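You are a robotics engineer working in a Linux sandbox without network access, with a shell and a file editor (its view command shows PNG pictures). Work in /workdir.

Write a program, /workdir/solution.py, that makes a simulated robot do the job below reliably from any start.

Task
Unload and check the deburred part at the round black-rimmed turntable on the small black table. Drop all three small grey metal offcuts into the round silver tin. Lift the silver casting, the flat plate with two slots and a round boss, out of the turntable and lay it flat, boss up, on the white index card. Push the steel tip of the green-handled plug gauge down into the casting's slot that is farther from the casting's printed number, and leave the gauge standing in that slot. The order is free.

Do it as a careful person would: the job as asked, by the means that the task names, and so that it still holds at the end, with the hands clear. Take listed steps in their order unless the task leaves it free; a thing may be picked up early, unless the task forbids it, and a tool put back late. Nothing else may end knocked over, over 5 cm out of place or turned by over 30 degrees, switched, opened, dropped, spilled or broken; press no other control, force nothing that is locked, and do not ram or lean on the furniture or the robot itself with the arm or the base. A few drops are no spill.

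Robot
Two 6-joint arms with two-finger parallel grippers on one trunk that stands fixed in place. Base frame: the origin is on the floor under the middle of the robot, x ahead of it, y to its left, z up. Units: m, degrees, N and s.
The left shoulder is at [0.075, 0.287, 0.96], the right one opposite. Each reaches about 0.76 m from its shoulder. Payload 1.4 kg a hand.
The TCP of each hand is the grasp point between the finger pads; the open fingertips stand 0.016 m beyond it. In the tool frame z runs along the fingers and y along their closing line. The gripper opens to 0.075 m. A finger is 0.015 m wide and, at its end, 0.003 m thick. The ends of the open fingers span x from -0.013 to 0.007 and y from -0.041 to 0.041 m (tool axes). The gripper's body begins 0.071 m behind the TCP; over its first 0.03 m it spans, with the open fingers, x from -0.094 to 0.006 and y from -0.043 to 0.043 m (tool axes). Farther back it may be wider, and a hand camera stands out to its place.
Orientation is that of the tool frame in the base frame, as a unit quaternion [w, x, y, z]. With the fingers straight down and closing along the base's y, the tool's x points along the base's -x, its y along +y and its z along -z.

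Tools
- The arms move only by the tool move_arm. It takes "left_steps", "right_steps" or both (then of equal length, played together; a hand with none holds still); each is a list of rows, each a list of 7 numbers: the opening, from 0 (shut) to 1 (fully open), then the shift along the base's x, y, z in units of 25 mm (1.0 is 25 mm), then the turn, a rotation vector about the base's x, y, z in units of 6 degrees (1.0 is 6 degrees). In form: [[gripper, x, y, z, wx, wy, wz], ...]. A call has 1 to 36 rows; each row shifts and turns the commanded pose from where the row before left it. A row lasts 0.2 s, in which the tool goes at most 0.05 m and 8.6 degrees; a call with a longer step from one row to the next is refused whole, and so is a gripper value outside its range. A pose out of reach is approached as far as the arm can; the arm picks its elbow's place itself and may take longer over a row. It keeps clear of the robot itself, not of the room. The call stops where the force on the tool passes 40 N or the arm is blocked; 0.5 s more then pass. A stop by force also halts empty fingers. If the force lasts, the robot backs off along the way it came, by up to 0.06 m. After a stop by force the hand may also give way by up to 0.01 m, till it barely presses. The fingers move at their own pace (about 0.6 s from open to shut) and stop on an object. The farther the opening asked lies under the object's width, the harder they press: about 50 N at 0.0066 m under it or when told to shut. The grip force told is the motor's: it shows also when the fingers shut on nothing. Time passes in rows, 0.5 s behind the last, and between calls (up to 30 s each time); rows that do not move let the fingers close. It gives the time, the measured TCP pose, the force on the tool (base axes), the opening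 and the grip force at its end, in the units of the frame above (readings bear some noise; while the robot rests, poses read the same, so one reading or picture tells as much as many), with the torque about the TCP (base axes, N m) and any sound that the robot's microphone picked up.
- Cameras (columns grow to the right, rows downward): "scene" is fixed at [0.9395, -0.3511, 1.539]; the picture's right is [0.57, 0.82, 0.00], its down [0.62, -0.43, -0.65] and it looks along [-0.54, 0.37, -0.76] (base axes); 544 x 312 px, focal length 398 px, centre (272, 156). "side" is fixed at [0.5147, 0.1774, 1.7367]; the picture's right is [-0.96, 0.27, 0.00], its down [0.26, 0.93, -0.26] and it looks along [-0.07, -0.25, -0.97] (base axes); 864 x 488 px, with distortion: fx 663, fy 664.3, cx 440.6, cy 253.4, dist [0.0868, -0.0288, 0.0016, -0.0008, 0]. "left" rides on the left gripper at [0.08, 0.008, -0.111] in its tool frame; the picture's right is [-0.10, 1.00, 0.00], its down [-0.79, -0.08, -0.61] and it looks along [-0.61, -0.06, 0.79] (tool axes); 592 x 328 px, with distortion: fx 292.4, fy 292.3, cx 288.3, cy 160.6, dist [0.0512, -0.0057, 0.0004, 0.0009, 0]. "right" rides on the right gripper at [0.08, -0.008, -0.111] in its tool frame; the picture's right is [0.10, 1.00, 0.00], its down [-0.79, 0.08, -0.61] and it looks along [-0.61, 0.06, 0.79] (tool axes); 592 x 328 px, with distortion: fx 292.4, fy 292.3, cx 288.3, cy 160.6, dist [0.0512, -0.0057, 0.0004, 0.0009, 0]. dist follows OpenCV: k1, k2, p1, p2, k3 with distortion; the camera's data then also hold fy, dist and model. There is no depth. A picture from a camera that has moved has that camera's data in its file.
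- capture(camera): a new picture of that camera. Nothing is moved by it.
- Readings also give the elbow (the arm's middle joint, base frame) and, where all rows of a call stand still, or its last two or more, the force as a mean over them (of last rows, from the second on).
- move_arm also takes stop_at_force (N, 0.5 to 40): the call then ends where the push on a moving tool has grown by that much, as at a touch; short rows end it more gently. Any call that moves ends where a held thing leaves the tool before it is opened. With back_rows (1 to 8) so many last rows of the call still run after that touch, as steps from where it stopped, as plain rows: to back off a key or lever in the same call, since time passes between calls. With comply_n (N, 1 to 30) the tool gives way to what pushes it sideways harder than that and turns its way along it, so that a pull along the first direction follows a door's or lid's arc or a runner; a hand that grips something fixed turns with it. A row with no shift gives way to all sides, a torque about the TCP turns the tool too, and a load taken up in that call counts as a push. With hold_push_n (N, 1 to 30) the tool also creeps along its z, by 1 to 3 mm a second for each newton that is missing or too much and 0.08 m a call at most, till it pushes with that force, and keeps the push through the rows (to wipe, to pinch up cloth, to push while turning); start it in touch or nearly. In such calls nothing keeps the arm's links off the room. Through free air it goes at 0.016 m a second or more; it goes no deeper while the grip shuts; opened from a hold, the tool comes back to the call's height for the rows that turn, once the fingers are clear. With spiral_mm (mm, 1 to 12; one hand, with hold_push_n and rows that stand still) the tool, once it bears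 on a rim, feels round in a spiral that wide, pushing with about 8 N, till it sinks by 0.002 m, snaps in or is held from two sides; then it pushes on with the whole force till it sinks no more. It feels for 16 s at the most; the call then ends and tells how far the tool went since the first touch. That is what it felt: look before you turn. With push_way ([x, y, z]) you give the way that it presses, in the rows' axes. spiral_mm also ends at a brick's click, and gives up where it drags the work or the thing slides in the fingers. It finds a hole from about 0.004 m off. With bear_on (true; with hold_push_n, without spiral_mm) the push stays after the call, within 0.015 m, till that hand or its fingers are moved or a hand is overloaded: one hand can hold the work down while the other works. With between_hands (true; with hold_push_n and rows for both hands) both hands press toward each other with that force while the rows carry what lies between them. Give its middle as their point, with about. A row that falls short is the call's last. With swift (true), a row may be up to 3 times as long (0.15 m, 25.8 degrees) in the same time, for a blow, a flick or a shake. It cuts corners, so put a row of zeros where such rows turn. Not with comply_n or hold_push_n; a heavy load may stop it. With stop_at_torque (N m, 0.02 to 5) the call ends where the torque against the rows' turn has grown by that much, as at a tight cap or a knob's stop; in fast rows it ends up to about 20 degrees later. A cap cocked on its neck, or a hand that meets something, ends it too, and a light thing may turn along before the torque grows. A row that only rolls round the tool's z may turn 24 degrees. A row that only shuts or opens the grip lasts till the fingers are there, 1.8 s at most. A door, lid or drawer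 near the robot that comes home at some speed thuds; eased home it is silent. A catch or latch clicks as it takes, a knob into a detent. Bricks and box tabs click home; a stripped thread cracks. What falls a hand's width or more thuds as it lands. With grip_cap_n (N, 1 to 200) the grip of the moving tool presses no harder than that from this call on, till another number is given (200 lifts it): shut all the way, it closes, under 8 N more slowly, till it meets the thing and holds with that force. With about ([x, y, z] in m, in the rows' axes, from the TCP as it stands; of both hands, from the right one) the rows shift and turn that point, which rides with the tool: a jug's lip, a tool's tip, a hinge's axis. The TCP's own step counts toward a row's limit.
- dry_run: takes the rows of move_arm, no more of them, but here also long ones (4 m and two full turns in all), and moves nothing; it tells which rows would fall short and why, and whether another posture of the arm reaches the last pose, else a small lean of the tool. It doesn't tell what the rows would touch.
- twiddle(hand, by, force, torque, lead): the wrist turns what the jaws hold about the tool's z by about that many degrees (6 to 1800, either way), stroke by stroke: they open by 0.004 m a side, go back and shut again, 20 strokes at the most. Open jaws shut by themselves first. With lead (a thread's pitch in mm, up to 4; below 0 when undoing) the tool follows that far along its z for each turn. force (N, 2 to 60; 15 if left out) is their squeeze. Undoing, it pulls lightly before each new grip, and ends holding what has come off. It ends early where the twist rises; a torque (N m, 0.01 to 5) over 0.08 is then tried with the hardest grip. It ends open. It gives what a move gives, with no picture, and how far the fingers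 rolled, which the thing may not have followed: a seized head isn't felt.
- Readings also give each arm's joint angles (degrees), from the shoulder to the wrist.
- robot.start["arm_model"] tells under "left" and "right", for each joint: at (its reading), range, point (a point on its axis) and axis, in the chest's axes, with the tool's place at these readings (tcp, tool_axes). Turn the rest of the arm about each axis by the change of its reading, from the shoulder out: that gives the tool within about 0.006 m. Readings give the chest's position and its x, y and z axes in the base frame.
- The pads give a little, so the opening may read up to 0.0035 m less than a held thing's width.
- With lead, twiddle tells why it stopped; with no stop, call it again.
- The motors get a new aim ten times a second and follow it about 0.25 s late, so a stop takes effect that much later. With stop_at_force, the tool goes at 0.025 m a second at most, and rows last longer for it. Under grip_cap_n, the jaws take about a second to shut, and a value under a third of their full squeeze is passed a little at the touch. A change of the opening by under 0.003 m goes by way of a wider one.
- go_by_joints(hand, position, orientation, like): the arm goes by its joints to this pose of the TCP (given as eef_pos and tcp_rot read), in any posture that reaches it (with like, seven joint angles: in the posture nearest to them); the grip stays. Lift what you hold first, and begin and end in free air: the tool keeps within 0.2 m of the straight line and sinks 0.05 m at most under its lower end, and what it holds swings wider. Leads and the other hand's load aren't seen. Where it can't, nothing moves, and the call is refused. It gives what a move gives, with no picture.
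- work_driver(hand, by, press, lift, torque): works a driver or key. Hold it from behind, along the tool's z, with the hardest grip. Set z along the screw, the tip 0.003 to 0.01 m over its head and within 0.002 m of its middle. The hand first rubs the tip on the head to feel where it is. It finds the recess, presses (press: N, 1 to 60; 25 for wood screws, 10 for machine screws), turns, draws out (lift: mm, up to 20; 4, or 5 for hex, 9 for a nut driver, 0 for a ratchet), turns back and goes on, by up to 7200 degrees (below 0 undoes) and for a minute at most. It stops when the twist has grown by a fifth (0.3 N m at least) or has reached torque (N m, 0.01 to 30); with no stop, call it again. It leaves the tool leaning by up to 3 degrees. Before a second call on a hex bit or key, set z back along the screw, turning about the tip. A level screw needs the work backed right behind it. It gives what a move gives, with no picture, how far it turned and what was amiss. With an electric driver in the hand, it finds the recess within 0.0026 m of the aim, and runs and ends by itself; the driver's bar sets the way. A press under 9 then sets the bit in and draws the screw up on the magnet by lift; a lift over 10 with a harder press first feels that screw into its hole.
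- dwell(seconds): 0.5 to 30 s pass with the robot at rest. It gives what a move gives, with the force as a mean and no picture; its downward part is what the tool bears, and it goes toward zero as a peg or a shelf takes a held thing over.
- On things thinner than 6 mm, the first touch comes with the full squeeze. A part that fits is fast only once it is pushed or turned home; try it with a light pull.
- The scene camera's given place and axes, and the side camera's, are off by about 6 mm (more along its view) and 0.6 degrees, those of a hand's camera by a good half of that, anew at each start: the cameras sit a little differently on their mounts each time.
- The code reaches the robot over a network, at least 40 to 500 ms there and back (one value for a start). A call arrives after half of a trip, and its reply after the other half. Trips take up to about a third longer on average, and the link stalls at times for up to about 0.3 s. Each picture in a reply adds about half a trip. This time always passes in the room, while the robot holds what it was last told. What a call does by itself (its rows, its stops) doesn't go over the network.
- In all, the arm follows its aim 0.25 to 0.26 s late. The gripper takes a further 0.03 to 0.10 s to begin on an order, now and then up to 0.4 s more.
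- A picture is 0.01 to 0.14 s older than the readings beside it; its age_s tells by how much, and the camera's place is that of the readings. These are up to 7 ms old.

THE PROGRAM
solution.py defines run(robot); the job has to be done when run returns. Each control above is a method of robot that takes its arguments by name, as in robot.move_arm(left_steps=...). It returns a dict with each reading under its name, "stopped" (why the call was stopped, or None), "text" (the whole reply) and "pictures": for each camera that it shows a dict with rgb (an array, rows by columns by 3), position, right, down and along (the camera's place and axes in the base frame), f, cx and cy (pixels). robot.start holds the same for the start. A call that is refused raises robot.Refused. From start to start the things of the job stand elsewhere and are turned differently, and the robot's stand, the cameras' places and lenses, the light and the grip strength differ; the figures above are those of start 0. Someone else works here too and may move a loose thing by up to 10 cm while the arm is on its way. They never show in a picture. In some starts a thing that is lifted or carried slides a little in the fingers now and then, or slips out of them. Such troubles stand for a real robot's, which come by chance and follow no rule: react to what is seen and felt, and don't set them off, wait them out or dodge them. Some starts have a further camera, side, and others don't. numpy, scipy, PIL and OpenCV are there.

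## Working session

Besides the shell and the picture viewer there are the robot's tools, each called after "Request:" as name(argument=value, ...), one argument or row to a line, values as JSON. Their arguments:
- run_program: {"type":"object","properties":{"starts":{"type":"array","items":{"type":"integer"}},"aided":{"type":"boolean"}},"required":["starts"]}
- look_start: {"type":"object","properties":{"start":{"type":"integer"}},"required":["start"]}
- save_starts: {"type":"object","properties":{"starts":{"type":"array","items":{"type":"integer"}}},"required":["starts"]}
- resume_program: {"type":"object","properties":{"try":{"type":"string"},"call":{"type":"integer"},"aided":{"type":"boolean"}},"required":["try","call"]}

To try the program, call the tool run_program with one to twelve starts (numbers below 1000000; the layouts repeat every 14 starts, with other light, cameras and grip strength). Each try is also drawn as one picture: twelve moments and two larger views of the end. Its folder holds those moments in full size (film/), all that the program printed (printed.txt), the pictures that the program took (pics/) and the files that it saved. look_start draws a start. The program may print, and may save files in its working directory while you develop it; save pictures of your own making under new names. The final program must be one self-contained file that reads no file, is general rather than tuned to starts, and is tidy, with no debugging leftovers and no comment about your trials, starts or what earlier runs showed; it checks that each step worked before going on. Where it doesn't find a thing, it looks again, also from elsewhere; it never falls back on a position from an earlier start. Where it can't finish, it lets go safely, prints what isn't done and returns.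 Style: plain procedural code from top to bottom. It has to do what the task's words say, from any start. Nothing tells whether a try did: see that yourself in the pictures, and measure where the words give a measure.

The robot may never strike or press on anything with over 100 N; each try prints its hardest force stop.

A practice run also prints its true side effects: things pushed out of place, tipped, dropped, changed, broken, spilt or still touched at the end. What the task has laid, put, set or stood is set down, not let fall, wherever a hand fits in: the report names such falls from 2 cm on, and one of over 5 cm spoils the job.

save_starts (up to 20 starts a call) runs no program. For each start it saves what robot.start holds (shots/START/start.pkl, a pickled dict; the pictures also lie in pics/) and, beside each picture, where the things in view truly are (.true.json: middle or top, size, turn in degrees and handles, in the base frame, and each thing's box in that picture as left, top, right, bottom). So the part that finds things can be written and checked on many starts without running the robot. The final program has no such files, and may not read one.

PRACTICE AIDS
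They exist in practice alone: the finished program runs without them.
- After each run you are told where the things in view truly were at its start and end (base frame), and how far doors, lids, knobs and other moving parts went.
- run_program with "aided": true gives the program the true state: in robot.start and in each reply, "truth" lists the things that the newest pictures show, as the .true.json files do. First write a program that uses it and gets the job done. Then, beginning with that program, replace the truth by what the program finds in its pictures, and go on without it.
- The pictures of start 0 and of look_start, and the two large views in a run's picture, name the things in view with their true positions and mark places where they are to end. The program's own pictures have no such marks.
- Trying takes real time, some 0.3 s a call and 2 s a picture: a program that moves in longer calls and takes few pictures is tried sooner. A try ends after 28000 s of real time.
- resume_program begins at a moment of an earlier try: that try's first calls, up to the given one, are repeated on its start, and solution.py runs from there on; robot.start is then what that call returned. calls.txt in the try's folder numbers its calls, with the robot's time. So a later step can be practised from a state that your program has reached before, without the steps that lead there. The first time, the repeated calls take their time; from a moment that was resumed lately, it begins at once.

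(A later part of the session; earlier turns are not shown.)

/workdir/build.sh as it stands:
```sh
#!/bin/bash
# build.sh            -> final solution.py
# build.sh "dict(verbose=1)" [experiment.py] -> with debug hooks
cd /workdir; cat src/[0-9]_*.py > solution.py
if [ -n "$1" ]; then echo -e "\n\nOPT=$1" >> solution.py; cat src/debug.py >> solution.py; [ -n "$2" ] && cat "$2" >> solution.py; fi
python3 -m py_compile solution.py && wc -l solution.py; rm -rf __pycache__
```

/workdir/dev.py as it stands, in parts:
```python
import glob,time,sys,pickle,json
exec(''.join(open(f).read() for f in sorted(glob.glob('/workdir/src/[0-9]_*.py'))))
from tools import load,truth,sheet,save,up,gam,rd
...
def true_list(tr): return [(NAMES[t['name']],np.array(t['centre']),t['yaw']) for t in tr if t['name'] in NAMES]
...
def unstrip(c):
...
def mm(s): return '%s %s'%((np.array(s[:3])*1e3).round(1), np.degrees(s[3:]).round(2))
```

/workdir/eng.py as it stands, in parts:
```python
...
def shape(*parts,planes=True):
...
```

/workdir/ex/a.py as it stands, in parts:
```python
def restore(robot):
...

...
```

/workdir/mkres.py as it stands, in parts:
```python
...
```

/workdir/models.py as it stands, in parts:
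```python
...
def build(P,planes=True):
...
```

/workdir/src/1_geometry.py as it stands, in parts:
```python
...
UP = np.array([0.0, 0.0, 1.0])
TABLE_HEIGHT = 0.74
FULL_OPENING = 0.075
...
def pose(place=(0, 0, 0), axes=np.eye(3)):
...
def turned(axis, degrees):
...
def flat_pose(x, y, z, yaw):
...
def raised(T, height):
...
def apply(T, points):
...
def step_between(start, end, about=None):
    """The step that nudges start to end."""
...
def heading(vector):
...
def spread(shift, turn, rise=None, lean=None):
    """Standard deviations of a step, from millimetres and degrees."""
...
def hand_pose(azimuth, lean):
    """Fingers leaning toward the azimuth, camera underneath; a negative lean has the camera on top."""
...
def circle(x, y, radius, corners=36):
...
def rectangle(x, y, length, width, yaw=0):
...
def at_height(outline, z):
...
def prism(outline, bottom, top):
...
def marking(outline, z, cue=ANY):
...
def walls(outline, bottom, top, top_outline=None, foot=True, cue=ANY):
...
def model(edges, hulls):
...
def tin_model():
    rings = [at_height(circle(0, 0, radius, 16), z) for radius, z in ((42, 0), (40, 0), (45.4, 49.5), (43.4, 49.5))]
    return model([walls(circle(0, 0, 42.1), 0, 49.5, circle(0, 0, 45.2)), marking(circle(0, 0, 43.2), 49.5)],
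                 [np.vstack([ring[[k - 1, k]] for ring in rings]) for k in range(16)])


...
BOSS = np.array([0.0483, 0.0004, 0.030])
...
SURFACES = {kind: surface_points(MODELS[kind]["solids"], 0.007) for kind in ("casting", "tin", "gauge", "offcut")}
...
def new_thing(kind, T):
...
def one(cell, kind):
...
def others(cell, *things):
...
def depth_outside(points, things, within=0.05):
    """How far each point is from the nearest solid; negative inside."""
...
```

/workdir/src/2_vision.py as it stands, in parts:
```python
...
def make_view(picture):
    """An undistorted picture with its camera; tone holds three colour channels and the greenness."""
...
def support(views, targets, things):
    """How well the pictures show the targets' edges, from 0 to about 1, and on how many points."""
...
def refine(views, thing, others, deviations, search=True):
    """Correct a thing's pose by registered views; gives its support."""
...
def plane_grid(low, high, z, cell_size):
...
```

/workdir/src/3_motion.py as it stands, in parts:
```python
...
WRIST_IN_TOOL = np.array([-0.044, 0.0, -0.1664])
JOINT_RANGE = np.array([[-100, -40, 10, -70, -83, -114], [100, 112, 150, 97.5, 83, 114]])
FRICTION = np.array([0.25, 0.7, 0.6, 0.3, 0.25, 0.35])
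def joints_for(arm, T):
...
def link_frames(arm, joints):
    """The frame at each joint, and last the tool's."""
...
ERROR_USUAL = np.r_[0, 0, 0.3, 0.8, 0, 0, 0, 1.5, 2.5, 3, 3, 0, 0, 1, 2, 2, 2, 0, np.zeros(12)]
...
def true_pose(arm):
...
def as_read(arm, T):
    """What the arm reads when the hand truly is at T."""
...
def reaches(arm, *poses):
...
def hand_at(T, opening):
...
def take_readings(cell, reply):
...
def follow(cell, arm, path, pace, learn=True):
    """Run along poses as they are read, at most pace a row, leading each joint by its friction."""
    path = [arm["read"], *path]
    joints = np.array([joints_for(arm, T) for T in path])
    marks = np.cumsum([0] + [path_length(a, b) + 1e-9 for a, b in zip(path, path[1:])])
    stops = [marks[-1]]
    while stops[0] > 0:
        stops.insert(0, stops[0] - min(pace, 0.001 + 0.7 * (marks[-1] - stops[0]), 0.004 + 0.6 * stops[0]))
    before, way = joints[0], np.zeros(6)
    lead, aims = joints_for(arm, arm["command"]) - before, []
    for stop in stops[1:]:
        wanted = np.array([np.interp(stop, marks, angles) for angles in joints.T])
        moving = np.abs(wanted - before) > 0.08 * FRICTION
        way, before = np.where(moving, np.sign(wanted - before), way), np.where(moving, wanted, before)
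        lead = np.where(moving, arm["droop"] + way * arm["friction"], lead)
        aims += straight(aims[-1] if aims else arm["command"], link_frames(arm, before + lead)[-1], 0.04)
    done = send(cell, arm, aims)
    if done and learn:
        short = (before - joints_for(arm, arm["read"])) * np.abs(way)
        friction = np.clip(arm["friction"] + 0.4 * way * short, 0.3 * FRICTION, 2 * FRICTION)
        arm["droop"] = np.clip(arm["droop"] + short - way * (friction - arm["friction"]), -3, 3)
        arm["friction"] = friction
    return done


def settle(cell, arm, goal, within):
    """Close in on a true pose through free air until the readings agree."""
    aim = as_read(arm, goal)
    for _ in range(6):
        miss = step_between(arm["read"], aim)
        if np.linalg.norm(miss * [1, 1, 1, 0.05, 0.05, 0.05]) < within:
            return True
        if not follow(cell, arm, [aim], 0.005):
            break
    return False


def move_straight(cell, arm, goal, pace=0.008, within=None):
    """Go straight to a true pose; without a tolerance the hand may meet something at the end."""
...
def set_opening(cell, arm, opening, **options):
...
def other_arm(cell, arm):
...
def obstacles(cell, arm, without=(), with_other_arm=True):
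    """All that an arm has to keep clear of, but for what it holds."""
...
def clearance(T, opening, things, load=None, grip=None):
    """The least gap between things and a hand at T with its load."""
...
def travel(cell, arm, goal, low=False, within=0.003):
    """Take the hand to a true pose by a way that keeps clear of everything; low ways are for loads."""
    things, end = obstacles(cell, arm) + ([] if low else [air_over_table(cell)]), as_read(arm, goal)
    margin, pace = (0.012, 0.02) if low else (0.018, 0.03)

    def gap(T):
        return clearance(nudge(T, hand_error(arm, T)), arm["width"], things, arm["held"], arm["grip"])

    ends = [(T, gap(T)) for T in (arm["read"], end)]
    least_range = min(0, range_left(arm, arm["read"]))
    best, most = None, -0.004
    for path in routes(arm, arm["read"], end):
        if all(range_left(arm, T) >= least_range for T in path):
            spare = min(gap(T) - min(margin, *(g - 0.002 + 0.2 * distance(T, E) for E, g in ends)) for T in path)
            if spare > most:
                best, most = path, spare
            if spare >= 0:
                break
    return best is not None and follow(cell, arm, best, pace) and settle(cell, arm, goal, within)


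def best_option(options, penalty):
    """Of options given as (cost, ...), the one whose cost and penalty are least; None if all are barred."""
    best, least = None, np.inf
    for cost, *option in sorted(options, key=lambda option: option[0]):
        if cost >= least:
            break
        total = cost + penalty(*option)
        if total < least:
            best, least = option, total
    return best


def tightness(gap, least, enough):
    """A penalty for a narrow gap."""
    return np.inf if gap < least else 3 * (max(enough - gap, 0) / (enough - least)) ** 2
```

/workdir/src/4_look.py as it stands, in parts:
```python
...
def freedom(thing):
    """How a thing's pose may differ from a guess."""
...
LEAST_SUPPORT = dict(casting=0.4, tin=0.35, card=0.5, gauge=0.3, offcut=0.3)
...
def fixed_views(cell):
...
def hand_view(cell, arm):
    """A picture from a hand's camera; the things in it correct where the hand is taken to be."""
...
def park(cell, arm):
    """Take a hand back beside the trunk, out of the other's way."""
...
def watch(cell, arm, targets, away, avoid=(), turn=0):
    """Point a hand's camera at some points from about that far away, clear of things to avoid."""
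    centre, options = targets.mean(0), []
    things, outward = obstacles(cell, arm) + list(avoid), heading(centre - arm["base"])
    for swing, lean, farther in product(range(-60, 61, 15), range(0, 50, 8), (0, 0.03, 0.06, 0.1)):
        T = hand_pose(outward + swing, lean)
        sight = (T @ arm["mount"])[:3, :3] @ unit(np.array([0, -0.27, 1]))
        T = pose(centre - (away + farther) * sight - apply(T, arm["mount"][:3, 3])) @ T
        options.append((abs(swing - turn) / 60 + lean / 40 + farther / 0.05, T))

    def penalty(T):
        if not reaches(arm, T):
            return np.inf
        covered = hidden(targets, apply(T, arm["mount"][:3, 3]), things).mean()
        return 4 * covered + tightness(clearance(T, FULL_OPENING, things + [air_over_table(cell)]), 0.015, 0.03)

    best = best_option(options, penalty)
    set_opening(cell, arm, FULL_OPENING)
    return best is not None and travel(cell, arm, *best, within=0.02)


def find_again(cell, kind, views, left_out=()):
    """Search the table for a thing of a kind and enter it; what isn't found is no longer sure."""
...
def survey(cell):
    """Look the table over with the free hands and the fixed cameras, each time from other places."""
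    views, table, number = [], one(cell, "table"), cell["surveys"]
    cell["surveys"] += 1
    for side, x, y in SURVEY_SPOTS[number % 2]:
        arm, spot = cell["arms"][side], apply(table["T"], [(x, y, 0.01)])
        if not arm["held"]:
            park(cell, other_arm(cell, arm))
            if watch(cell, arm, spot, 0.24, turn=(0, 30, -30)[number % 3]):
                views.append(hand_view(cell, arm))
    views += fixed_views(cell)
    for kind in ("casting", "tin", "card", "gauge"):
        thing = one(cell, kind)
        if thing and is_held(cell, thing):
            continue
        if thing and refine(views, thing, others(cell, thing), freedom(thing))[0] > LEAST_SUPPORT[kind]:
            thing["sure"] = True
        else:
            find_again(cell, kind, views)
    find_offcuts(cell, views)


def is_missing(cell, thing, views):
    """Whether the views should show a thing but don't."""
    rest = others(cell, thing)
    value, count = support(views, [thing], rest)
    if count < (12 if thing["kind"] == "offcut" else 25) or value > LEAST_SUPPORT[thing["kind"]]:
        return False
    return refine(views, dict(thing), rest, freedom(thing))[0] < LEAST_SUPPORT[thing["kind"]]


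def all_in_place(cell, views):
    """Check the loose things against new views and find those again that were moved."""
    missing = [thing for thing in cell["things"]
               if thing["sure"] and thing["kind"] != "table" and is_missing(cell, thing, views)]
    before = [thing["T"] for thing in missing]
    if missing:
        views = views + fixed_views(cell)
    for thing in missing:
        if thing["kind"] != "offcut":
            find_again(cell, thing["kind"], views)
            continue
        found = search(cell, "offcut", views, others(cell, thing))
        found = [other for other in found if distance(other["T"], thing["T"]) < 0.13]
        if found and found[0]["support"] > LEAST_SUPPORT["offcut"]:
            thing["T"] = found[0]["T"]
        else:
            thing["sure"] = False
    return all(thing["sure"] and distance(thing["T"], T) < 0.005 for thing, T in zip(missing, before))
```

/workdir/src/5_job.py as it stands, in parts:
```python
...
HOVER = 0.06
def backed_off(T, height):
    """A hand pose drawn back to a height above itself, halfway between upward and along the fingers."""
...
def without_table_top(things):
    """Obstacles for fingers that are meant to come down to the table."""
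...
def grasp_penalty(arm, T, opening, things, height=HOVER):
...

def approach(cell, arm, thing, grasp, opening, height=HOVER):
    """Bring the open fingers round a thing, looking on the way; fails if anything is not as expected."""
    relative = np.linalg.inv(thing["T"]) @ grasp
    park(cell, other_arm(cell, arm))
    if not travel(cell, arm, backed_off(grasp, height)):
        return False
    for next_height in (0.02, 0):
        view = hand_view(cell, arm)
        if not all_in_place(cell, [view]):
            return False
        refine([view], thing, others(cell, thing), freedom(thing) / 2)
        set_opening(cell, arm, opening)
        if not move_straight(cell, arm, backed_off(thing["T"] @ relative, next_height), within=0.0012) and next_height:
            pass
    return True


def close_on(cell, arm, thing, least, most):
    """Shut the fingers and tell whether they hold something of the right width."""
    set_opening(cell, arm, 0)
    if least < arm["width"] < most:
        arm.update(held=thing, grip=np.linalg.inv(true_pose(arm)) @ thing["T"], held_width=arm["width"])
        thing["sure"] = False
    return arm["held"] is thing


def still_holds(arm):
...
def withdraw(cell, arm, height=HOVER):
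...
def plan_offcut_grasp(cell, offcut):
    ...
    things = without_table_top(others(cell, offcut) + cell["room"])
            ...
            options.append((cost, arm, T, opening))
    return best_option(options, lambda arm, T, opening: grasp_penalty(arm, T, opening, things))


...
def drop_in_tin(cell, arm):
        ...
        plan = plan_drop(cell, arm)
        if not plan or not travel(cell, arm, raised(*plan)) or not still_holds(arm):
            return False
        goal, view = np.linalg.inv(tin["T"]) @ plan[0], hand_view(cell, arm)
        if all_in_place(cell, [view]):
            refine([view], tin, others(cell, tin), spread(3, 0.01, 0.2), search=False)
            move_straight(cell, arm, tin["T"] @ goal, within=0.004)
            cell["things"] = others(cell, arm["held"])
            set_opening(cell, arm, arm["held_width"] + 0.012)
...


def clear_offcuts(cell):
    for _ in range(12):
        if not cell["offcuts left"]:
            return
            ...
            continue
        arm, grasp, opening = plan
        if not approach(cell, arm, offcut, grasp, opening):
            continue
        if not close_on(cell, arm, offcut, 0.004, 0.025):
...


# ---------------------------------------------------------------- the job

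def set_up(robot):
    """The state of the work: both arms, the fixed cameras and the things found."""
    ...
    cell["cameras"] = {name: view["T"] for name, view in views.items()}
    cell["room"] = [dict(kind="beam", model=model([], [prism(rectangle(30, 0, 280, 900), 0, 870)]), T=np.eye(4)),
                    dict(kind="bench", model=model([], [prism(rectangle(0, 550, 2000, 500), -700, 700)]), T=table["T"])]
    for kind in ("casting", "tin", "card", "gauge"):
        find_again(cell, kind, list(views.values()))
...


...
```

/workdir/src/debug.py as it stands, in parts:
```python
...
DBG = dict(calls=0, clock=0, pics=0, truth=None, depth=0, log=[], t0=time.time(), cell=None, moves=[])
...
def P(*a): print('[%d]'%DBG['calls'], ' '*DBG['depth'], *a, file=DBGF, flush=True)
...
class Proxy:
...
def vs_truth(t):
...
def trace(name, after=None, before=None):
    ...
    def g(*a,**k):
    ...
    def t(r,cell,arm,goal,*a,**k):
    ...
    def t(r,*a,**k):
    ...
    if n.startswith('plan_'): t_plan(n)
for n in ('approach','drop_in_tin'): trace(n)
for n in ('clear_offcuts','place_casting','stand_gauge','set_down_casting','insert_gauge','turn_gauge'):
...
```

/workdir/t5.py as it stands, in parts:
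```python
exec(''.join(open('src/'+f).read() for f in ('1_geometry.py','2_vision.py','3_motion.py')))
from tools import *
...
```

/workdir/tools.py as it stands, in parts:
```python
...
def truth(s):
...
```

```bash
cd /workdir
python3 - <<'EOF'
def sub(f,a,b,n=1):
    s=open('/workdir/src/'+f).read(); assert a in s,(f,a); open('/workdir/src/'+f,'w').write(s.replace(a,b))
sub('1_geometry.py','''[walls(circle(0, 0, 42.1), 0, 49.5, circle(0, 0, 45.2)), marking(circle(0, 0, 43.2), 49.5)],
                 [np.vstack([ring[[k - 1, k]] for ring in rings]) for k in range(16)])''','''[walls(circle(0, 0, 42.1), 0, 49.5, circle(0, 0, 45.2), foot=False), marking(circle(0, 0, 43.2), 49.5)],
                 [np.vstack([ring[[k - 2, k - 1, k]] for ring in rings]) for k in range(16)])''')
sub('3_motion.py','[[-100, -40, 10, -70, -83, -114]','[[-100, -40, 20, -70, -83, -114]')
sub('3_motion.py','0.001 + 0.7 * (marks[-1] - stops[0]), 0.004 + 0.6 * stops[0])','0.0015 + 1.0 * (marks[-1] - stops[0]), 0.004 + 0.7 * stops[0])')
sub('3_motion.py','(0.012, 0.02) if low else (0.018, 0.03)','(0.012, 0.025) if low else (0.018, 0.038)')
sub('3_motion.py','link_frames(arm, before + lead)[-1], 0.04)','link_frames(arm, before + lead)[-1], 0.042)')
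sub('3_motion.py','for _ in range(6):\n        miss','for _ in range(5):\n        miss')
sub('3_motion.py','return best is not None and follow(cell, arm, best, pace) and settle(cell, arm, goal, within)','''return best is not None and follow(cell, arm, best, pace) and settle(cell, arm, goal, within)''')
sub('3_motion.py','''    """Close in on a true pose through free air until the readings agree."""
    aim = as_read(arm, goal)
    for _ in range(5):
        miss = step_between(arm["read"], aim)
        if np.linalg.norm(miss * [1, 1, 1, 0.05, 0.05, 0.05]) < within:
            return True
        if not follow(cell, arm, [aim], 0.005):
            break
    return False
''','''    """Close in on a true pose through free air until the readings agree; fails if it stays well off."""
    aim = as_read(arm, goal)

    def miss():
        return np.linalg.norm(step_between(arm["read"], aim) * [1, 1, 1, 0.05, 0.05, 0.05])

    for _ in range(5):
        if miss() < within or not follow(cell, arm, [aim], 0.005):
            break
    return miss() < within + 0.004
''')
sub('4_look.py','''    if count < (12 if thing["kind"] == "offcut" else 25) or value''','''    if count < (20 if thing["kind"] == "offcut" else 30) or value''')
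sub('4_look.py','''def all_in_place(cell, views):
    """Check the loose things against new views and find those again that were moved."""
    missing = [thing for thing in cell["things"]
               if thing["sure"] and thing["kind"] != "table" and is_missing(cell, thing, views)]
    before = [thing["T"] for thing in missing]
    if missing:
        views = views + fixed_views(cell)
''','''def all_in_place(cell, views):
    """Check the loose things against new views and find those again that were moved."""
    missing = [thing for thing in cell["things"]
               if thing["sure"] and thing["kind"] != "table" and is_missing(cell, thing, views)]
    before = [thing["T"] for thing in missing]
''')
s=open('/workdir/src/5_job.py').read()
i=s.index('def approach'); j=s.index('def close_on')
s=s[:i]+'''def approach(cell, arm, thing, grasp, opening, height=HOVER):
    """Bring the open fingers round a thing, looking on the way; fails if anything is not as expected."""
    relative = np.linalg.inv(thing["T"]) @ grasp
    if not travel(cell, arm, backed_off(grasp, height), within=0.006):
        return False
    views = [hand_view(cell, arm), *fixed_views(cell)]
    if not all_in_place(cell, views):
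        return False
    refine(views[:1], thing, others(cell, thing), freedom(thing) / 2)
    set_opening(cell, arm, opening)
    if move_straight(cell, arm, backed_off(thing["T"] @ relative, 0.02), 0.012, within=0.004):
        views = [hand_view(cell, arm)]
        if not is_missing(cell, thing, views):
            refine(views, thing, others(cell, thing), freedom(thing) / 2)
            if move_straight(cell, arm, thing["T"] @ relative, within=0.0015):
                return True
    withdraw(cell, arm, 0.04)
    return False


'''+s[j:]
s=s.replace('''        arm, grasp, opening = plan
        if not approach''','''        arm, grasp, opening = plan
        park(cell, other_arm(cell, arm))
        if not approach''')
s=s.replace('''        goal, view = np.linalg.inv(tin["T"]) @ plan[0], hand_view(cell, arm)
        if all_in_place(cell, [view]):
''','''        goal, view = np.linalg.inv(tin["T"]) @ plan[0], hand_view(cell, arm)
        if is_missing(cell, tin, [view]):
            find_again(cell, "tin", [view, *fixed_views(cell)])
        else:
''')
s=s.replace("not travel(cell, arm, raised(*plan))","not travel(cell, arm, raised(*plan), within=0.006)")
i=s.index('# ---------------------------------------------------------------- the job')
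s=s[:i]+'''# ---------------------------------------------------------------- casting

CARRY_HEIGHT = 0.08


def measure_load(cell, arm, views, deviations):
    """Find how the held thing sits in the hand now; tells whether it was seen."""
    thing = arm["held"]
    seen = refine(views, thing, others(cell, thing), deviations)[0] > LEAST_SUPPORT[thing["kind"]]
    if seen:
        arm["grip"] = np.linalg.inv(true_pose(arm)) @ thing["T"]
    thing["T"] = true_pose(arm) @ arm["grip"]
    return seen


def casting_places(cell, arm, grip, things):
    """Options to lay the casting, held as given, flat on the card, and the penalty for each."""
    centre, options = one(cell, "card")["T"][:3, 3] + UP * 0.002, []
    level = np.linalg.inv(grip)
    for swing, (shift, aside) in product(range(-60, 61, 6), [(0, 0), *product((0.008, 0.016), range(0, 360, 60))]):
        yaw = heading(centre - arm["base"]) + swing - heading(level[:3, 1]) + 90
        place = pose(centre + shift * turned("z", aside)[:3, 0]) @ turned("z", yaw)
        options.append(((swing / 50) ** 2 + shift / 0.005, place @ level))

    def penalty(T):
        if not reaches(arm, T, raised(T, CARRY_HEIGHT)):
            return np.inf
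        load = depth_outside(apply(T @ grip, SURFACES["casting"]), things).min()
        return tightness(load, 0.002, 0.008) + tightness(clearance(T, 0.065, things), 0.004, 0.012)

    return options, penalty


def plan_casting_grasp(cell):
    """The arm and the grasp round the boss that can both lift the casting and lay it on the card."""
    casting, options = one(cell, "casting"), []
    things, boss = without_table_top(others(cell, casting) + cell["room"]), apply(casting["T"], BOSS)
    for arm, swing, lean in product(cell["arms"].values(), range(-48, 49, 8), range(10, 71, 5)):
        azimuth = heading(boss - arm["base"]) + swing - heading(casting["T"][:3, 0])
        T = casting["T"] @ pose(BOSS + UP * 0.004) @ hand_pose(azimuth, lean)
        options.append((2 * np.cos(np.radians(azimuth)) ** 2 + (swing / 50) ** 2 + ((lean - 30) / 30) ** 2, arm, T))

    def penalty(arm, T):
        if not reaches(arm, T, raised(T, 0.035)):
            return np.inf
        narrow = grasp_penalty(arm, T, 0.065, things, 0.045)
        places, place_penalty = casting_places(cell, arm, np.linalg.inv(T) @ casting["T"], things)
        places = [place for place in places if place[0] < 1.5]
        return narrow + min(cost + place_penalty(place) for cost, place in places) if narrow < np.inf else narrow

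    return best_option(options, penalty)


def plan_casting_place(cell, arm):
    things = without_table_top(obstacles(cell, arm, with_other_arm=False))
    return best_option(*casting_places(cell, arm, arm["grip"], things))


def card_corners(cell):
    return apply(one(cell, "card")["T"], at_height(rectangle(0, 0, 0.1, 0.06), 0.003))


def set_down_casting(cell, arm):
    """Carry the casting over the card, watched by the other hand, and lower it till it rests."""
    helper = other_arm(cell, arm)
    for _ in range(5):
        plan = plan_casting_place(cell, arm)
        if not plan or not travel(cell, arm, raised(*plan, CARRY_HEIGHT), low=True, within=0.008) or not still_holds(arm):
            return False
        views = [hand_view(cell, helper), hand_view(cell, arm), *fixed_views(cell)]
        if measure_load(cell, arm, views, spread(4, 4)) and all_in_place(cell, views):
            break
    plan = plan_casting_place(cell, arm)
    if not plan:
        return False
    place = plan[0] @ arm["grip"]
    move_straight(cell, arm, raised(*plan, 0.012), 0.012, within=0.004)
    measure_load(cell, arm, [hand_view(cell, helper), hand_view(cell, arm)], spread(3, 3))
    move_straight(cell, arm, raised(place @ np.linalg.inv(arm["grip"]), -0.004), 0.005)
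    return still_holds(arm)


def let_go(cell, arm, opening):
    thing = arm["held"]
    arm.update(held=None, load=0)
    set_opening(cell, arm, opening)
    return thing


def place_casting(cell):
    for _ in range(1):
        plan = plan_casting_grasp(cell)
        arm, grasp = plan
        casting, helper = one(cell, "casting"), other_arm(cell, arm)
        park(cell, arm)
        over_card = pose(one(cell, "card")["T"][:3, 3] - casting["T"][:3, 3] * [1, 1, 0] - UP * TABLE_HEIGHT)
        watch(cell, helper, card_corners(cell), 0.3, [dict(casting, T=over_card @ casting["T"]), hand_at(over_card @ grasp, 0.06)])
        if not approach(cell, arm, casting, grasp, 0.065, 0.045):
            continue
        if close_on(cell, arm, casting, 0.03, 0.045):
            arm["load"] = 1
            move_straight(cell, arm, raised(true_pose(arm), 0.03), 0.005, within=0.008)
            measure_load(cell, arm, [hand_view(cell, arm), hand_view(cell, helper), *fixed_views(cell)], spread(5, 6))
            set_down_casting(cell, arm)
            let_go(cell, arm, 0.065)
            withdraw(cell, arm, 0.045)
            views = [hand_view(cell, arm), hand_view(cell, helper), *fixed_views(cell)]
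            refine(views, casting, others(cell, casting), spread(4, 3, 2, 2))
            casting["sure"] = True


'''+s[i:]
s=s.replace('''T=table["T"])]
''','''T=table["T"]),
                    dict(kind="rim", model=model([], [prism(circle(0, 0, 97), 0, 58)]), T=table["T"])]
''')
s=s.replace("    clear_offcuts(cell)\n","    clear_offcuts(cell)\n    place_casting(cell)\n")
open('/workdir/src/5_job.py','w').write(s)
sub('debug.py',"for n in ('approach',","trace('measure_load',lambda r,cell,arm,views,*a,**k: P('measure_load',r,'sup',['%.2f/%d'%support([v],[arm['held']],others(cell,arm['held'])) for v in views],vs_truth(arm['held']),'grip',mm(step_between(DBG['g0'],arm['grip'])),'w %.1f'%(arm['width']*1e3)),lambda cell,arm,*a,**k:DBG.__setitem__('g0',arm['grip']))\nfor n in ('approach',")
EOF
cat >> dev.py <<'EOF'
def fake_cell(s,offcuts=False):
    tr=true_list(truth(s)); c=[t for t in tr if t[0]=='casting'][0][1]; d=load(s)
    table=new_thing('table',pose((c[0]+.0015,c[1]+.0005,.74))); things=[table]
    for k,p,y in tr:
        T=flat_pose(p[0],p[1],.74,y)
        if k=='casting': T=raised(T,.056)@turned('y',3.3)
        if k=='offcut':
            T=raised(T,.004)
            if not offcuts: continue
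        if k=='gauge': T=flat_pose(p[0],p[1],.747,y+90)@turned('y',-90)@pose(-UP*.0425)
        things.append(new_thing(k,T))
    cell={"robot": None, "arms": {}, "things": things, "cameras": {}, "surveys": 0, "offcuts left": 3, "empty spots": []}
    for side, y in (("left", 0.3), ("right", -0.3)):
        cell["arms"][side] = dict(side=side, base=np.array([0.06, y, .96]), opening=FULL_OPENING, held=None, grip=None, load=0, droop=np.zeros(6), friction=FRICTION, samples=[], errors=ERROR_USUAL, seen_at=np.zeros((0, 4, 4)), local_errors=np.zeros((0, 6)))
    take_readings(cell,d)
    for side,a in cell['arms'].items():
        a['mount']=np.linalg.inv(a['read'])@make_view(d['pictures'][side])['T']; a['read']=pose((.27,c[1]+.06 if side=='left' else -.42,.98))@hand_pose(0,0); a['command']=a['read']
    cell['room']=unstrip(pickle.load(open('/workdir/room.pkl','rb')))['room'] if False else room(table)
    return cell
def pose_txt(T): return '%s az %.0f lean %.0f side %.0f'%((T[:3,3]*1e3).round(),heading(T[:3,1])-90,np.degrees(np.arcsin(-T[2,0])),np.degrees(np.arcsin(T[2,1])))
EOF
python3 - <<'EOF'
s=open('/workdir/src/5_job.py').read()
i=s.index('    cell["room"] = ['); j=s.index('    for kind in ("casting", "tin", "card", "gauge"):\n        find_again(cell, kind, list')
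s=s[:i]+'    cell["room"] = room(table)\n'+s[j:]
s=s.replace('def set_up(robot):','''def room(table):
    """Further things to keep clear of: the trunk's beam, the bench to the left, the pins round the turntable."""
    return [dict(kind="room", model=model([], [prism(*block)]), T=T) for block, T in (
        ((rectangle(30, 0, 280, 900), 0, 870), np.eye(4)),
        ((rectangle(0, 550, 2000, 500), -700, 700), table["T"]),
        ((circle(0, 0, 97), 0, 58), table["T"]))]


def set_up(robot):''')
open('/workdir/src/5_job.py','w').write(s)
EOF
cat > t8.py <<'EOF'
from dev import *
for s in range(14):
    cell=fake_cell(s); t0=time.time(); p=plan_casting_grasp(cell)
    if not p: print(s,None); continue
    arm,T=p; c=one(cell,'casting'); arm.update(held=c,grip=np.linalg.inv(T)@c['T']); q=plan_casting_place(cell,arm)
    print(s,arm['side'],pose_txt(T),'e %.0f'%joints_for(arm,as_read(arm,T))[2],'|',pose_txt(q[0]),'e %.0f'%joints_for(arm,as_read(arm,q[0]))[2],'yaw %.0f'%heading((q[0]@arm['grip'])[:3,0]),'card',(one(cell,'card')['T'][:2,3]-one(cell,'table')['T'][:2,3])*1e3,'%.0fs'%(time.time()-t0))
EOF
OMP_NUM_THREADS=1 python3 t8.py
```

```text
0 right [619.  -6. 827.] az -12 lean 47 side 3 e 29 | [ 560. -215.  776.] az 14 lean 45 side -0 e 94 yaw -109 card [ -80.5 -199.5] 5s
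1 left [655. 100. 827.] az -59 lean 59 side 3 e 53 | [ 623. -109.  776.] az -15 lean 60 side 0 e 26 yaw -91 card [ -67.5 -197.5] 11s
2 left [584.  29. 827.] az -35 lean 40 side 3 e 56 | [ 492. -141.  776.] az -72 lean 40 side -0 e 35 yaw -172 card [ -80.5 -199.5] 5s
3 left [584. 100. 827.] az -45 lean 40 side 3 e 65 | [ 524. -109.  776.] az -19 lean 40 side -0 e 37 yaw -109 card [ -80.5 -199.5] 5s
4 left [584.  29. 827.] az -35 lean 40 side 3 e 56 | [ 492. -141.  776.] az -72 lean 40 side -0 e 35 yaw -172 card [ -80.5 -199.5] 5s
5 None
6 left [655.  29. 827.] az -48 lean 65 side 3 e 59 | [ 592. -179.  776.] az -26 lean 65 side 0 e 24 yaw -113 card [ -81.5 -199.5] 5s
7 left [655. 100. 827.] az -43 lean 50 side 3 e 51 | [ 591. -107.  776.] az -21 lean 50 side 0 e 29 yaw -114 card [ -81.5 -199.5] 2s
8 None
9 None
10 left [619. 135. 827.] az -40 lean 40 side 3 e 56 | [560. -74. 776.] az -14 lean 40 side -0 e 34 yaw -109 card [ -80.5 -199.5] 3s
11 right [619.  -6. 827.] az -12 lean 47 side 3 e 29 | [ 590. -208.  776.] az 33 lean 45 side -0 e 81 yaw -90 card [ -65.5 -190.5] 5s
12 right [584.  29. 827.] az -8 lean 47 side 3 e 38 | [ 567. -171.  776.] az 43 lean 45 side -0 e 83 yaw -84 card [ -59.5 -188.5] 18s
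13 None
```

```bash
cd /workdir && cat > t9.py <<'EOF'
from dev import *
for s in range(14):
    cell=fake_cell(s); c=one(cell,'casting'); card=one(cell,'card'); things=without_table_top(others(cell,c))[:-1]; out=''
    for yaw in range(-200,-50,10):
        P=apply(pose(card['T'][:3,3]+UP*.002)@turned('z',yaw),SURFACES['casting']); g=[depth_outside(P,[t]).min() for t in things]; k=np.argmin(g)
        out+='%4d%s'%(g[k]*1e3,things[k]['kind'][:2])
    print('%2d'%s,((card['T'][:2,3]-one(cell,'table')['T'][:2,3])*1e3).round(),'%4.0f'%heading(card['T'][:3,0]),out,card['T'][:2,3])
print(' '*22+''.join('%6d'%y for y in range(-200,-50,10)))
EOF
OMP_NUM_THREADS=1 python3 t9.py
```

```text
 0 [ -81. -200.]  -85    5ti  10ti  12ta   6ta   1ta  -1ta  -2ta  -1ta   2ta   9ta  16ti  17ti  18ta  15ga  14ga [ 0.57 -0.17]
 1 [ -67. -198.]   63    1ta   4ta   0ta  -2ta  -2ta  -2ta  -2ta  -2ta  -2ta  -2ta   4ta  13ta  14ta  17ga   8ta [ 0.62 -0.06]
 2 [ -80. -200.]  -85    6ti  11ti  12ta   6ta   1ta  -1ta  -2ta  -1ta   2ta   9ta  16ti  16ti  18ta  15ga  14ga [ 0.54 -0.13]
 3 [ -80. -200.]  -85    6ti  11ti  12ta   6ta   1ta  -1ta  -2ta  -1ta   2ta   9ta  16ti  16ti  18ta  15ga  14ga [ 0.54 -0.06]
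 4 [ -80. -200.]  -85    6ti  11ti  12ta   6ta   1ta  -1ta  -2ta  -1ta   2ta   9ta  16ti  16ti  18ta  15ga  14ga [ 0.54 -0.13]
 5 [ -70. -156.] -117   -2ti  -1ti  -2ti  -2ta  -2ta  -2ta  -2ta  -2ta  -2ta -10ta -15ta -17ta -17ta -12ta  -3ta [ 0.58 -0.06]
 6 [ -81. -200.]  -85    5ti  10ti  13ta   7ta   2ta   0ta  -1ta   0ta   3ta  10ta  16ti  17ti  18ta  15ga  14ga [ 0.61 -0.13]
 7 [ -81. -200.]  -85    5ti  10ti  13ta   7ta   2ta   0ta  -1ta   0ta   3ta  10ta  16ti  17ti  18ta  15ga  14ga [ 0.61 -0.06]
 8 [ -31. -196.]  102   -3ta  -3ta  -3ta  -3ta  -2ta  -2ta  -2ta  -2ta  -2ta  -2ta  -2ta  -2ta  -2ta  -2ta  -2ta [ 0.62 -0.02]
 9 [ -54. -164.]  -61   -3ta  -3ta  -2ta  -2ta  -2ta  -2ta  -2ta  -2ta  -2ta  -3ta  -9ta -15ta -16ta -14ta  -6ta [ 0.53 -0.06]
10 [ -81. -200.]  -85    5ti  10ti  12ta   6ta   1ta  -1ta  -2ta  -1ta   2ta   9ta  16ti  17ti  18ta  15ga  14ga [ 0.57 -0.03]
11 [ -66. -190.] -126   -1ta   1ta  -2ta  -2ta  -2ta  -2ta  -2ta  -2ta  -2ta  -2ta   0ta  10ta  11ta  14ta   4ta [ 0.59 -0.16]
12 [ -59. -188.]  109   -2ta  -2ta  -2ta  -2ta  -2ta  -2ta  -2ta  -2ta  -2ta  -2ta  -2ta   4ta   7ta   8ta  -1ta [ 0.56 -0.12]
13 [ -55. -182.]  115   -3ta  -2ta  -2ta  -2ta  -2ta  -2ta  -2ta  -2ta  -2ta  -2ta  -2ta   0ta   0ta   2ta  -2ta [ 0.64 -0.12]
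                        -200  -190  -180  -170  -160  -150  -140  -130  -120  -110  -100   -90   -80   -70   -60
```

```bash
cd /workdir && python3 - <<'EOF'
s=open('/workdir/src/5_job.py').read()
i=s.index('def casting_places'); j=s.index('def card_corners')
s=s[:i]+'''def casting_places(cell):
    """For each yaw, where the casting lies most nearly on the card's middle and clear of its neighbours."""
    card, things = one(cell, "card"), without_table_top(others(cell, one(cell, "casting")) + cell["room"])[:-1]
    centre, size = card["T"][:3, 3], 0.002
    grid = plane_grid(centre - 0.16, centre + 0.16, TABLE_HEIGHT, size)
    gaps = np.min([depth_outside(grid.reshape(-1, 3) + UP * z, things, 0.02) for z in (0.004, 0.02, 0.035, 0.048)], 0)
    spots = apply(card["T"], plane_grid((-0.046, -0.034), (0.047, 0.035), 0.002, size).reshape(-1, 3))
    off_centre = np.linalg.norm(apply(np.linalg.inv(card["T"]), spots)[:, :2] / [0.014, 0.010], axis=1)
    plate, places = SURFACES["casting"][SURFACES["casting"][:, 2] < 0.001], []
    for yaw in range(-180, 180, 5):
        i, j = ((spots[:, None, :2] + apply(turned("z", yaw), plate)[:, :2] - grid[0, 0, :2]) / size).round().astype(int).T
        costs = off_centre ** 1.5 + tightness(gaps.reshape(grid.shape[:2])[i, j].min(0), 0.002, 0.007)
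        places.append((costs.min(), flat_pose(*spots[costs.argmin()], yaw)))
    return places


def best_place(arm, grip, places, things):
    """The cost and the hand pose of the best place for the casting, held as given."""
    def penalty(T):
        return tightness(clearance(T, 0.065, things), 0.004, 0.012) if reaches(arm, T, raised(T, CARRY_HEIGHT)) else np.inf

    options = [(cost, place @ np.linalg.inv(grip)) for cost, place in places]
    options = [(cost + (joints_for(arm, T)[5] / 90) ** 2, T) for cost, T in options]
    return best_option(options, penalty)


def plan_casting_grasp(cell):
    """The arm and the grasp round the boss that can both lift the casting and lay it on the card."""
    casting, places, options = one(cell, "casting"), casting_places(cell), []
    things, boss = without_table_top(others(cell, casting) + cell["room"]), apply(casting["T"], BOSS)
    for arm, swing, lean in product(cell["arms"].values(), range(-48, 49, 8), range(10, 71, 5)):
        azimuth = heading(boss - arm["base"]) + swing - heading(casting["T"][:3, 0])
        T = casting["T"] @ pose(BOSS + UP * 0.004) @ hand_pose(azimuth, lean)
        options.append((2 * np.cos(np.radians(azimuth)) ** 2 + (swing / 50) ** 2 + ((lean - 30) / 30) ** 2, arm, T))
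    least = min(cost for cost, _ in places)

    def penalty(arm, T):
        narrow = grasp_penalty(arm, T, 0.065, things, 0.045) if reaches(arm, raised(T, 0.035)) else np.inf
        if narrow < np.inf:
            narrow += best_place(arm, np.linalg.inv(T) @ casting["T"], places, things)[0] - least
        return narrow

    return best_option(options, penalty)[1]


def plan_casting_place(cell, arm):
    things = without_table_top(obstacles(cell, arm, with_other_arm=False))
    return best_place(arm, arm["grip"], casting_places(cell), things)[1]


'''+s[j:]
s=s.replace("return best_option(options, lambda arm, T, opening: grasp_penalty(arm, T, opening, things))","return best_option(options, lambda arm, T, opening: grasp_penalty(arm, T, opening, things))[1]")
s=s.replace('''0.004, 0.012)

    return best_option(options, penalty)
''','''0.004, 0.012)

    return best_option(options, penalty)[1]
''')
open('/workdir/src/5_job.py','w').write(s)
def sub(f,a,b,n=1):
    s=open('/workdir/src/'+f).read(); assert a in s,(f,a); open('/workdir/src/'+f,'w').write(s.replace(a,b))
sub('4_look.py','best = best_option(options, penalty)','_, best = best_option(options, penalty)')
sub('3_motion.py','''    """Of options given as (cost, ...), the one whose cost and penalty are least; None if all are barred."""''','''    """Of options given as (cost, ...), the least sum of cost and penalty and its option; None if all are barred."""''')
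sub('3_motion.py','''            best, least = option, total
    return best''','''            best, least = option, total
    return least, best''')
sub('3_motion.py','return np.inf if gap < least else 3 * (max(enough - gap, 0) / (enough - least)) ** 2','return np.where(gap < least, np.inf, 3 * (np.maximum(enough - gap, 0) / (enough - least)) ** 2)')
EOF
sed -i "s/'card',(one(cell,'card')\['T'\]\[:2,3\]-one(cell,'table')\['T'\]\[:2,3\])\*1e3/'on card',(np.linalg.inv(one(cell,'card')['T'])@q[0]@arm['grip'])[:2,3]*1e3,'gap %.1f'%(1e3*depth_outside(apply(q[0]@arm['grip'],SURFACES['casting']),without_table_top(others(cell,c))[:-1]).min())/" t8.py;  OMP_NUM_THREADS=1 python3 t8.py
```

```text
0 left [619.  -6. 827.] az -13 lean 52 side 3 e 49 | [ 524. -182.  776.] az -43 lean 50 side -0 e 33 yaw -165 on card [ 0. -4.] gap 8.1 9s
1 left [655. 100. 827.] az -51 lean 60 side 3 e 60 | [ 613. -110.  776.] az -16 lean 60 side 0 e 33 yaw -100 on card [-2.  2.] gap 6.9 10s
2 left [584.  29. 827.] az -35 lean 40 side 3 e 56 | [ 492. -139.  776.] az -75 lean 40 side -0 e 34 yaw -175 on card [ 0. -0.] gap 9.7 8s
3 left [584. 100. 827.] az -29 lean 31 side 3 e 51 | [493. -72. 776.] az -64 lean 30 side 0 e 44 yaw -170 on card [0. 0.] gap 6.9 7s
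4 left [584.  29. 827.] az -35 lean 40 side 3 e 56 | [ 492. -139.  776.] az -75 lean 40 side -0 e 34 yaw -175 on card [ 0. -0.] gap 9.7 8s
5 left [619.  64. 827.] az -39 lean 45 side 3 e 56 | [ 548. -110.  776.] az -19 lean 45 side 0 e 37 yaw -115 on card [ 18. -10.] gap 5.1 10s
6 left [655.  29. 827.] az -16 lean 51 side 3 e 43 | [ 561. -151.  776.] az -41 lean 50 side -0 e 29 yaw -160 on card [ 0. -4.] gap 6.7 8s
7 left [655. 100. 827.] az -43 lean 50 side 3 e 51 | [ 590. -107.  776.] az -23 lean 50 side 0 e 30 yaw -115 on card [ 0. -0.] gap 6.6 8s
8 left [619. 135. 827.] az -56 lean 59 side 3 e 71 | [617. -75. 776.] az -1 lean 60 side 0 e 33 yaw -80 on card [ 0. 16.] gap 6.5 11s
9 left [549.  64. 827.] az -50 lean 50 side 3 e 84 | [ 524. -132.  776.] az -5 lean 50 side 0 e 34 yaw -90 on card [ 14. -16.] gap 6.1 11s
10 left [619. 135. 827.] az -32 lean 31 side 3 e 38 | [528. -37. 776.] az -67 lean 30 side 0 e 37 yaw -170 on card [0. 0.] gap 6.9 7s
11 right [619.  -6. 827.] az -12 lean 47 side 3 e 29 | [ 590. -208.  776.] az 33 lean 45 side -0 e 81 yaw -90 on card [-0.  0.] gap 11.0 9s
12 right [584.  29. 827.] az 0 lean 42 side 2 e 35 | [ 566. -171.  776.] az 50 lean 40 side 0 e 75 yaw -85 on card [ 0. -0.] gap 8.1 12s
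13 right [655.  29. 827.] az 5 lean 57 side 2 e 33 | [ 639. -170.  776.] az 55 lean 55 side -0 e 59 yaw -85 on card [-4.  4.] gap 6.9 13s
```

```bash
cd /workdir && ./build.sh "dict(verbose=1)"
```

```text
1495 solution.py
```

Request:
run_program(
  starts=[11,9,1],
  aided=true,
)

```text
start 11: the program ran to its end; ended at 230 s after 89 calls; force stops 0; side effects: none; picture: runs/008_start11/film.png
truly, at the start (base frame, m): sprue offcut middle [0.509, -0.227, 0.744], turned -135.0 degrees; offcut tin middle [0.499, -0.053, 0.765], turned -135.0 degrees; sprue offcut middle [0.637, -0.214, 0.744], turned -41.0 degrees; sprue offcut middle [0.523, 0.051, 0.744], turned 134.0 degrees; finished casting middle [0.654, 0.03, 0.819], turned -135.0 degrees; index card middle [0.59, -0.16, 0.741], turned -126.0 degrees; plug gauge middle [0.523, -0.286, 0.747], turned -85.0 degrees; deburred slot top [0.659, 0.062, 0.797], turned -135.0 degrees
truly, at the end (base frame, m): sprue offcut middle [0.509, -0.227, 0.744], turned -135.0 degrees; offcut tin middle [0.499, -0.053, 0.765], turned -135.0 degrees; sprue offcut middle [0.637, -0.214, 0.744], turned -41.0 degrees; sprue offcut middle [0.523, 0.051, 0.744], turned 134.0 degrees; finished casting middle [0.566, -0.144, 0.767], turned -156.0 degrees; index card middle [0.584, -0.181, 0.744], turned -132.0 degrees; plug gauge middle [0.523, -0.286, 0.747], turned -85.0 degrees; deburred slot top [0.58, -0.117, 0.742], turned -156.0 degrees; black turntable middle [0.656, 0.03, 0.763], turned to -0.0 degrees (shut 0.0, open 360.0)
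truly, parts that move: black turntable turns from 0 (shut) to 360 (open) degrees: -0 at the start, -0 to -0 on the way, -0 at the end

start 9: the program ran to its end; ended at 221 s after 106 calls; force stops 0; side effects: none; picture: runs/008_start9/film.png
truly, at the start (base frame, m): sprue offcut middle [0.468, -0.102, 0.744], turned 135.0 degrees; offcut tin middle [0.428, 0.018, 0.765], turned -135.0 degrees; sprue offcut middle [0.521, -0.154, 0.744], turned 71.0 degrees; sprue offcut middle [0.413, 0.126, 0.744], turned 2.0 degrees; finished casting middle [0.584, 0.1, 0.819], turned -135.0 degrees; index card middle [0.531, -0.064, 0.741], turned -61.0 degrees; plug gauge middle [0.453, -0.216, 0.747], turned -85.0 degrees; deburred slot top [0.588, 0.133, 0.797], turned -135.0 degrees; black turntable middle [0.585, 0.101, 0.763], turned to -0.0 degrees (shut 0.0, open 360.0)
truly, at the end (base frame, m): offcut tin middle [0.428, 0.018, 0.765], turned -135.0 degrees; finished casting middle [0.504, -0.068, 0.766], turned -102.0 degrees; index card middle [0.531, -0.065, 0.742], turned -62.0 degrees; plug gauge middle [0.453, -0.216, 0.747], turned -85.0 degrees; deburred slot top [0.49, -0.04, 0.742], turned -102.0 degrees; black turntable middle [0.585, 0.101, 0.763], turned to -0.0 degrees (shut 0.0, open 360.0)
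truly, parts that move: black turntable turns from 0 (shut) to 360 (open) degrees: -0 at the start, -0 to -0 on the way, -0 at the end

start 1: the program ran to its end; ended at 323 s after 127 calls; force stops 0; side effects: none; picture: runs/008_start1/film.png
truly, at the start (base frame, m): sprue offcut middle [0.534, -0.11, 0.744], turned 133.0 degrees; offcut tin middle [0.534, 0.053, 0.765], turned -135.0 degrees; sprue offcut middle [0.522, -0.042, 0.744], turned 114.0 degrees; sprue offcut middle [0.558, 0.197, 0.744], turned -105.0 degrees; finished casting middle [0.69, 0.136, 0.819], turned -135.0 degrees; index card middle [0.624, -0.061, 0.741], turned 63.0 degrees; plug gauge middle [0.559, -0.18, 0.747], turned -85.0 degrees; deburred slot top [0.694, 0.168, 0.797], turned -135.0 degrees
truly, at the end (base frame, m): sprue offcut middle [0.542, 0.042, 0.748], turned -164.0 degrees; offcut tin middle [0.563, 0.053, 0.765], turned -133.0 degrees; sprue offcut middle [0.576, 0.061, 0.75], turned 8.0 degrees; sprue offcut middle [0.562, 0.049, 0.75], turned -28.0 degrees; finished casting middle [0.607, -0.069, 0.765], turned -119.0 degrees; index card middle [0.626, -0.062, 0.741], turned 63.0 degrees; plug gauge middle [0.559, -0.18, 0.747], turned -85.0 degrees; deburred slot top [0.602, -0.038, 0.742], turned -119.0 degrees; black turntable middle [0.691, 0.136, 0.763], turned to -0.0 degrees (shut 0.0, open 360.0)
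truly, parts that move: black turntable turns from 0 (shut) to 360 (open) degrees: -0 at the start, -0 to -0 on the way, -0 at the end
```

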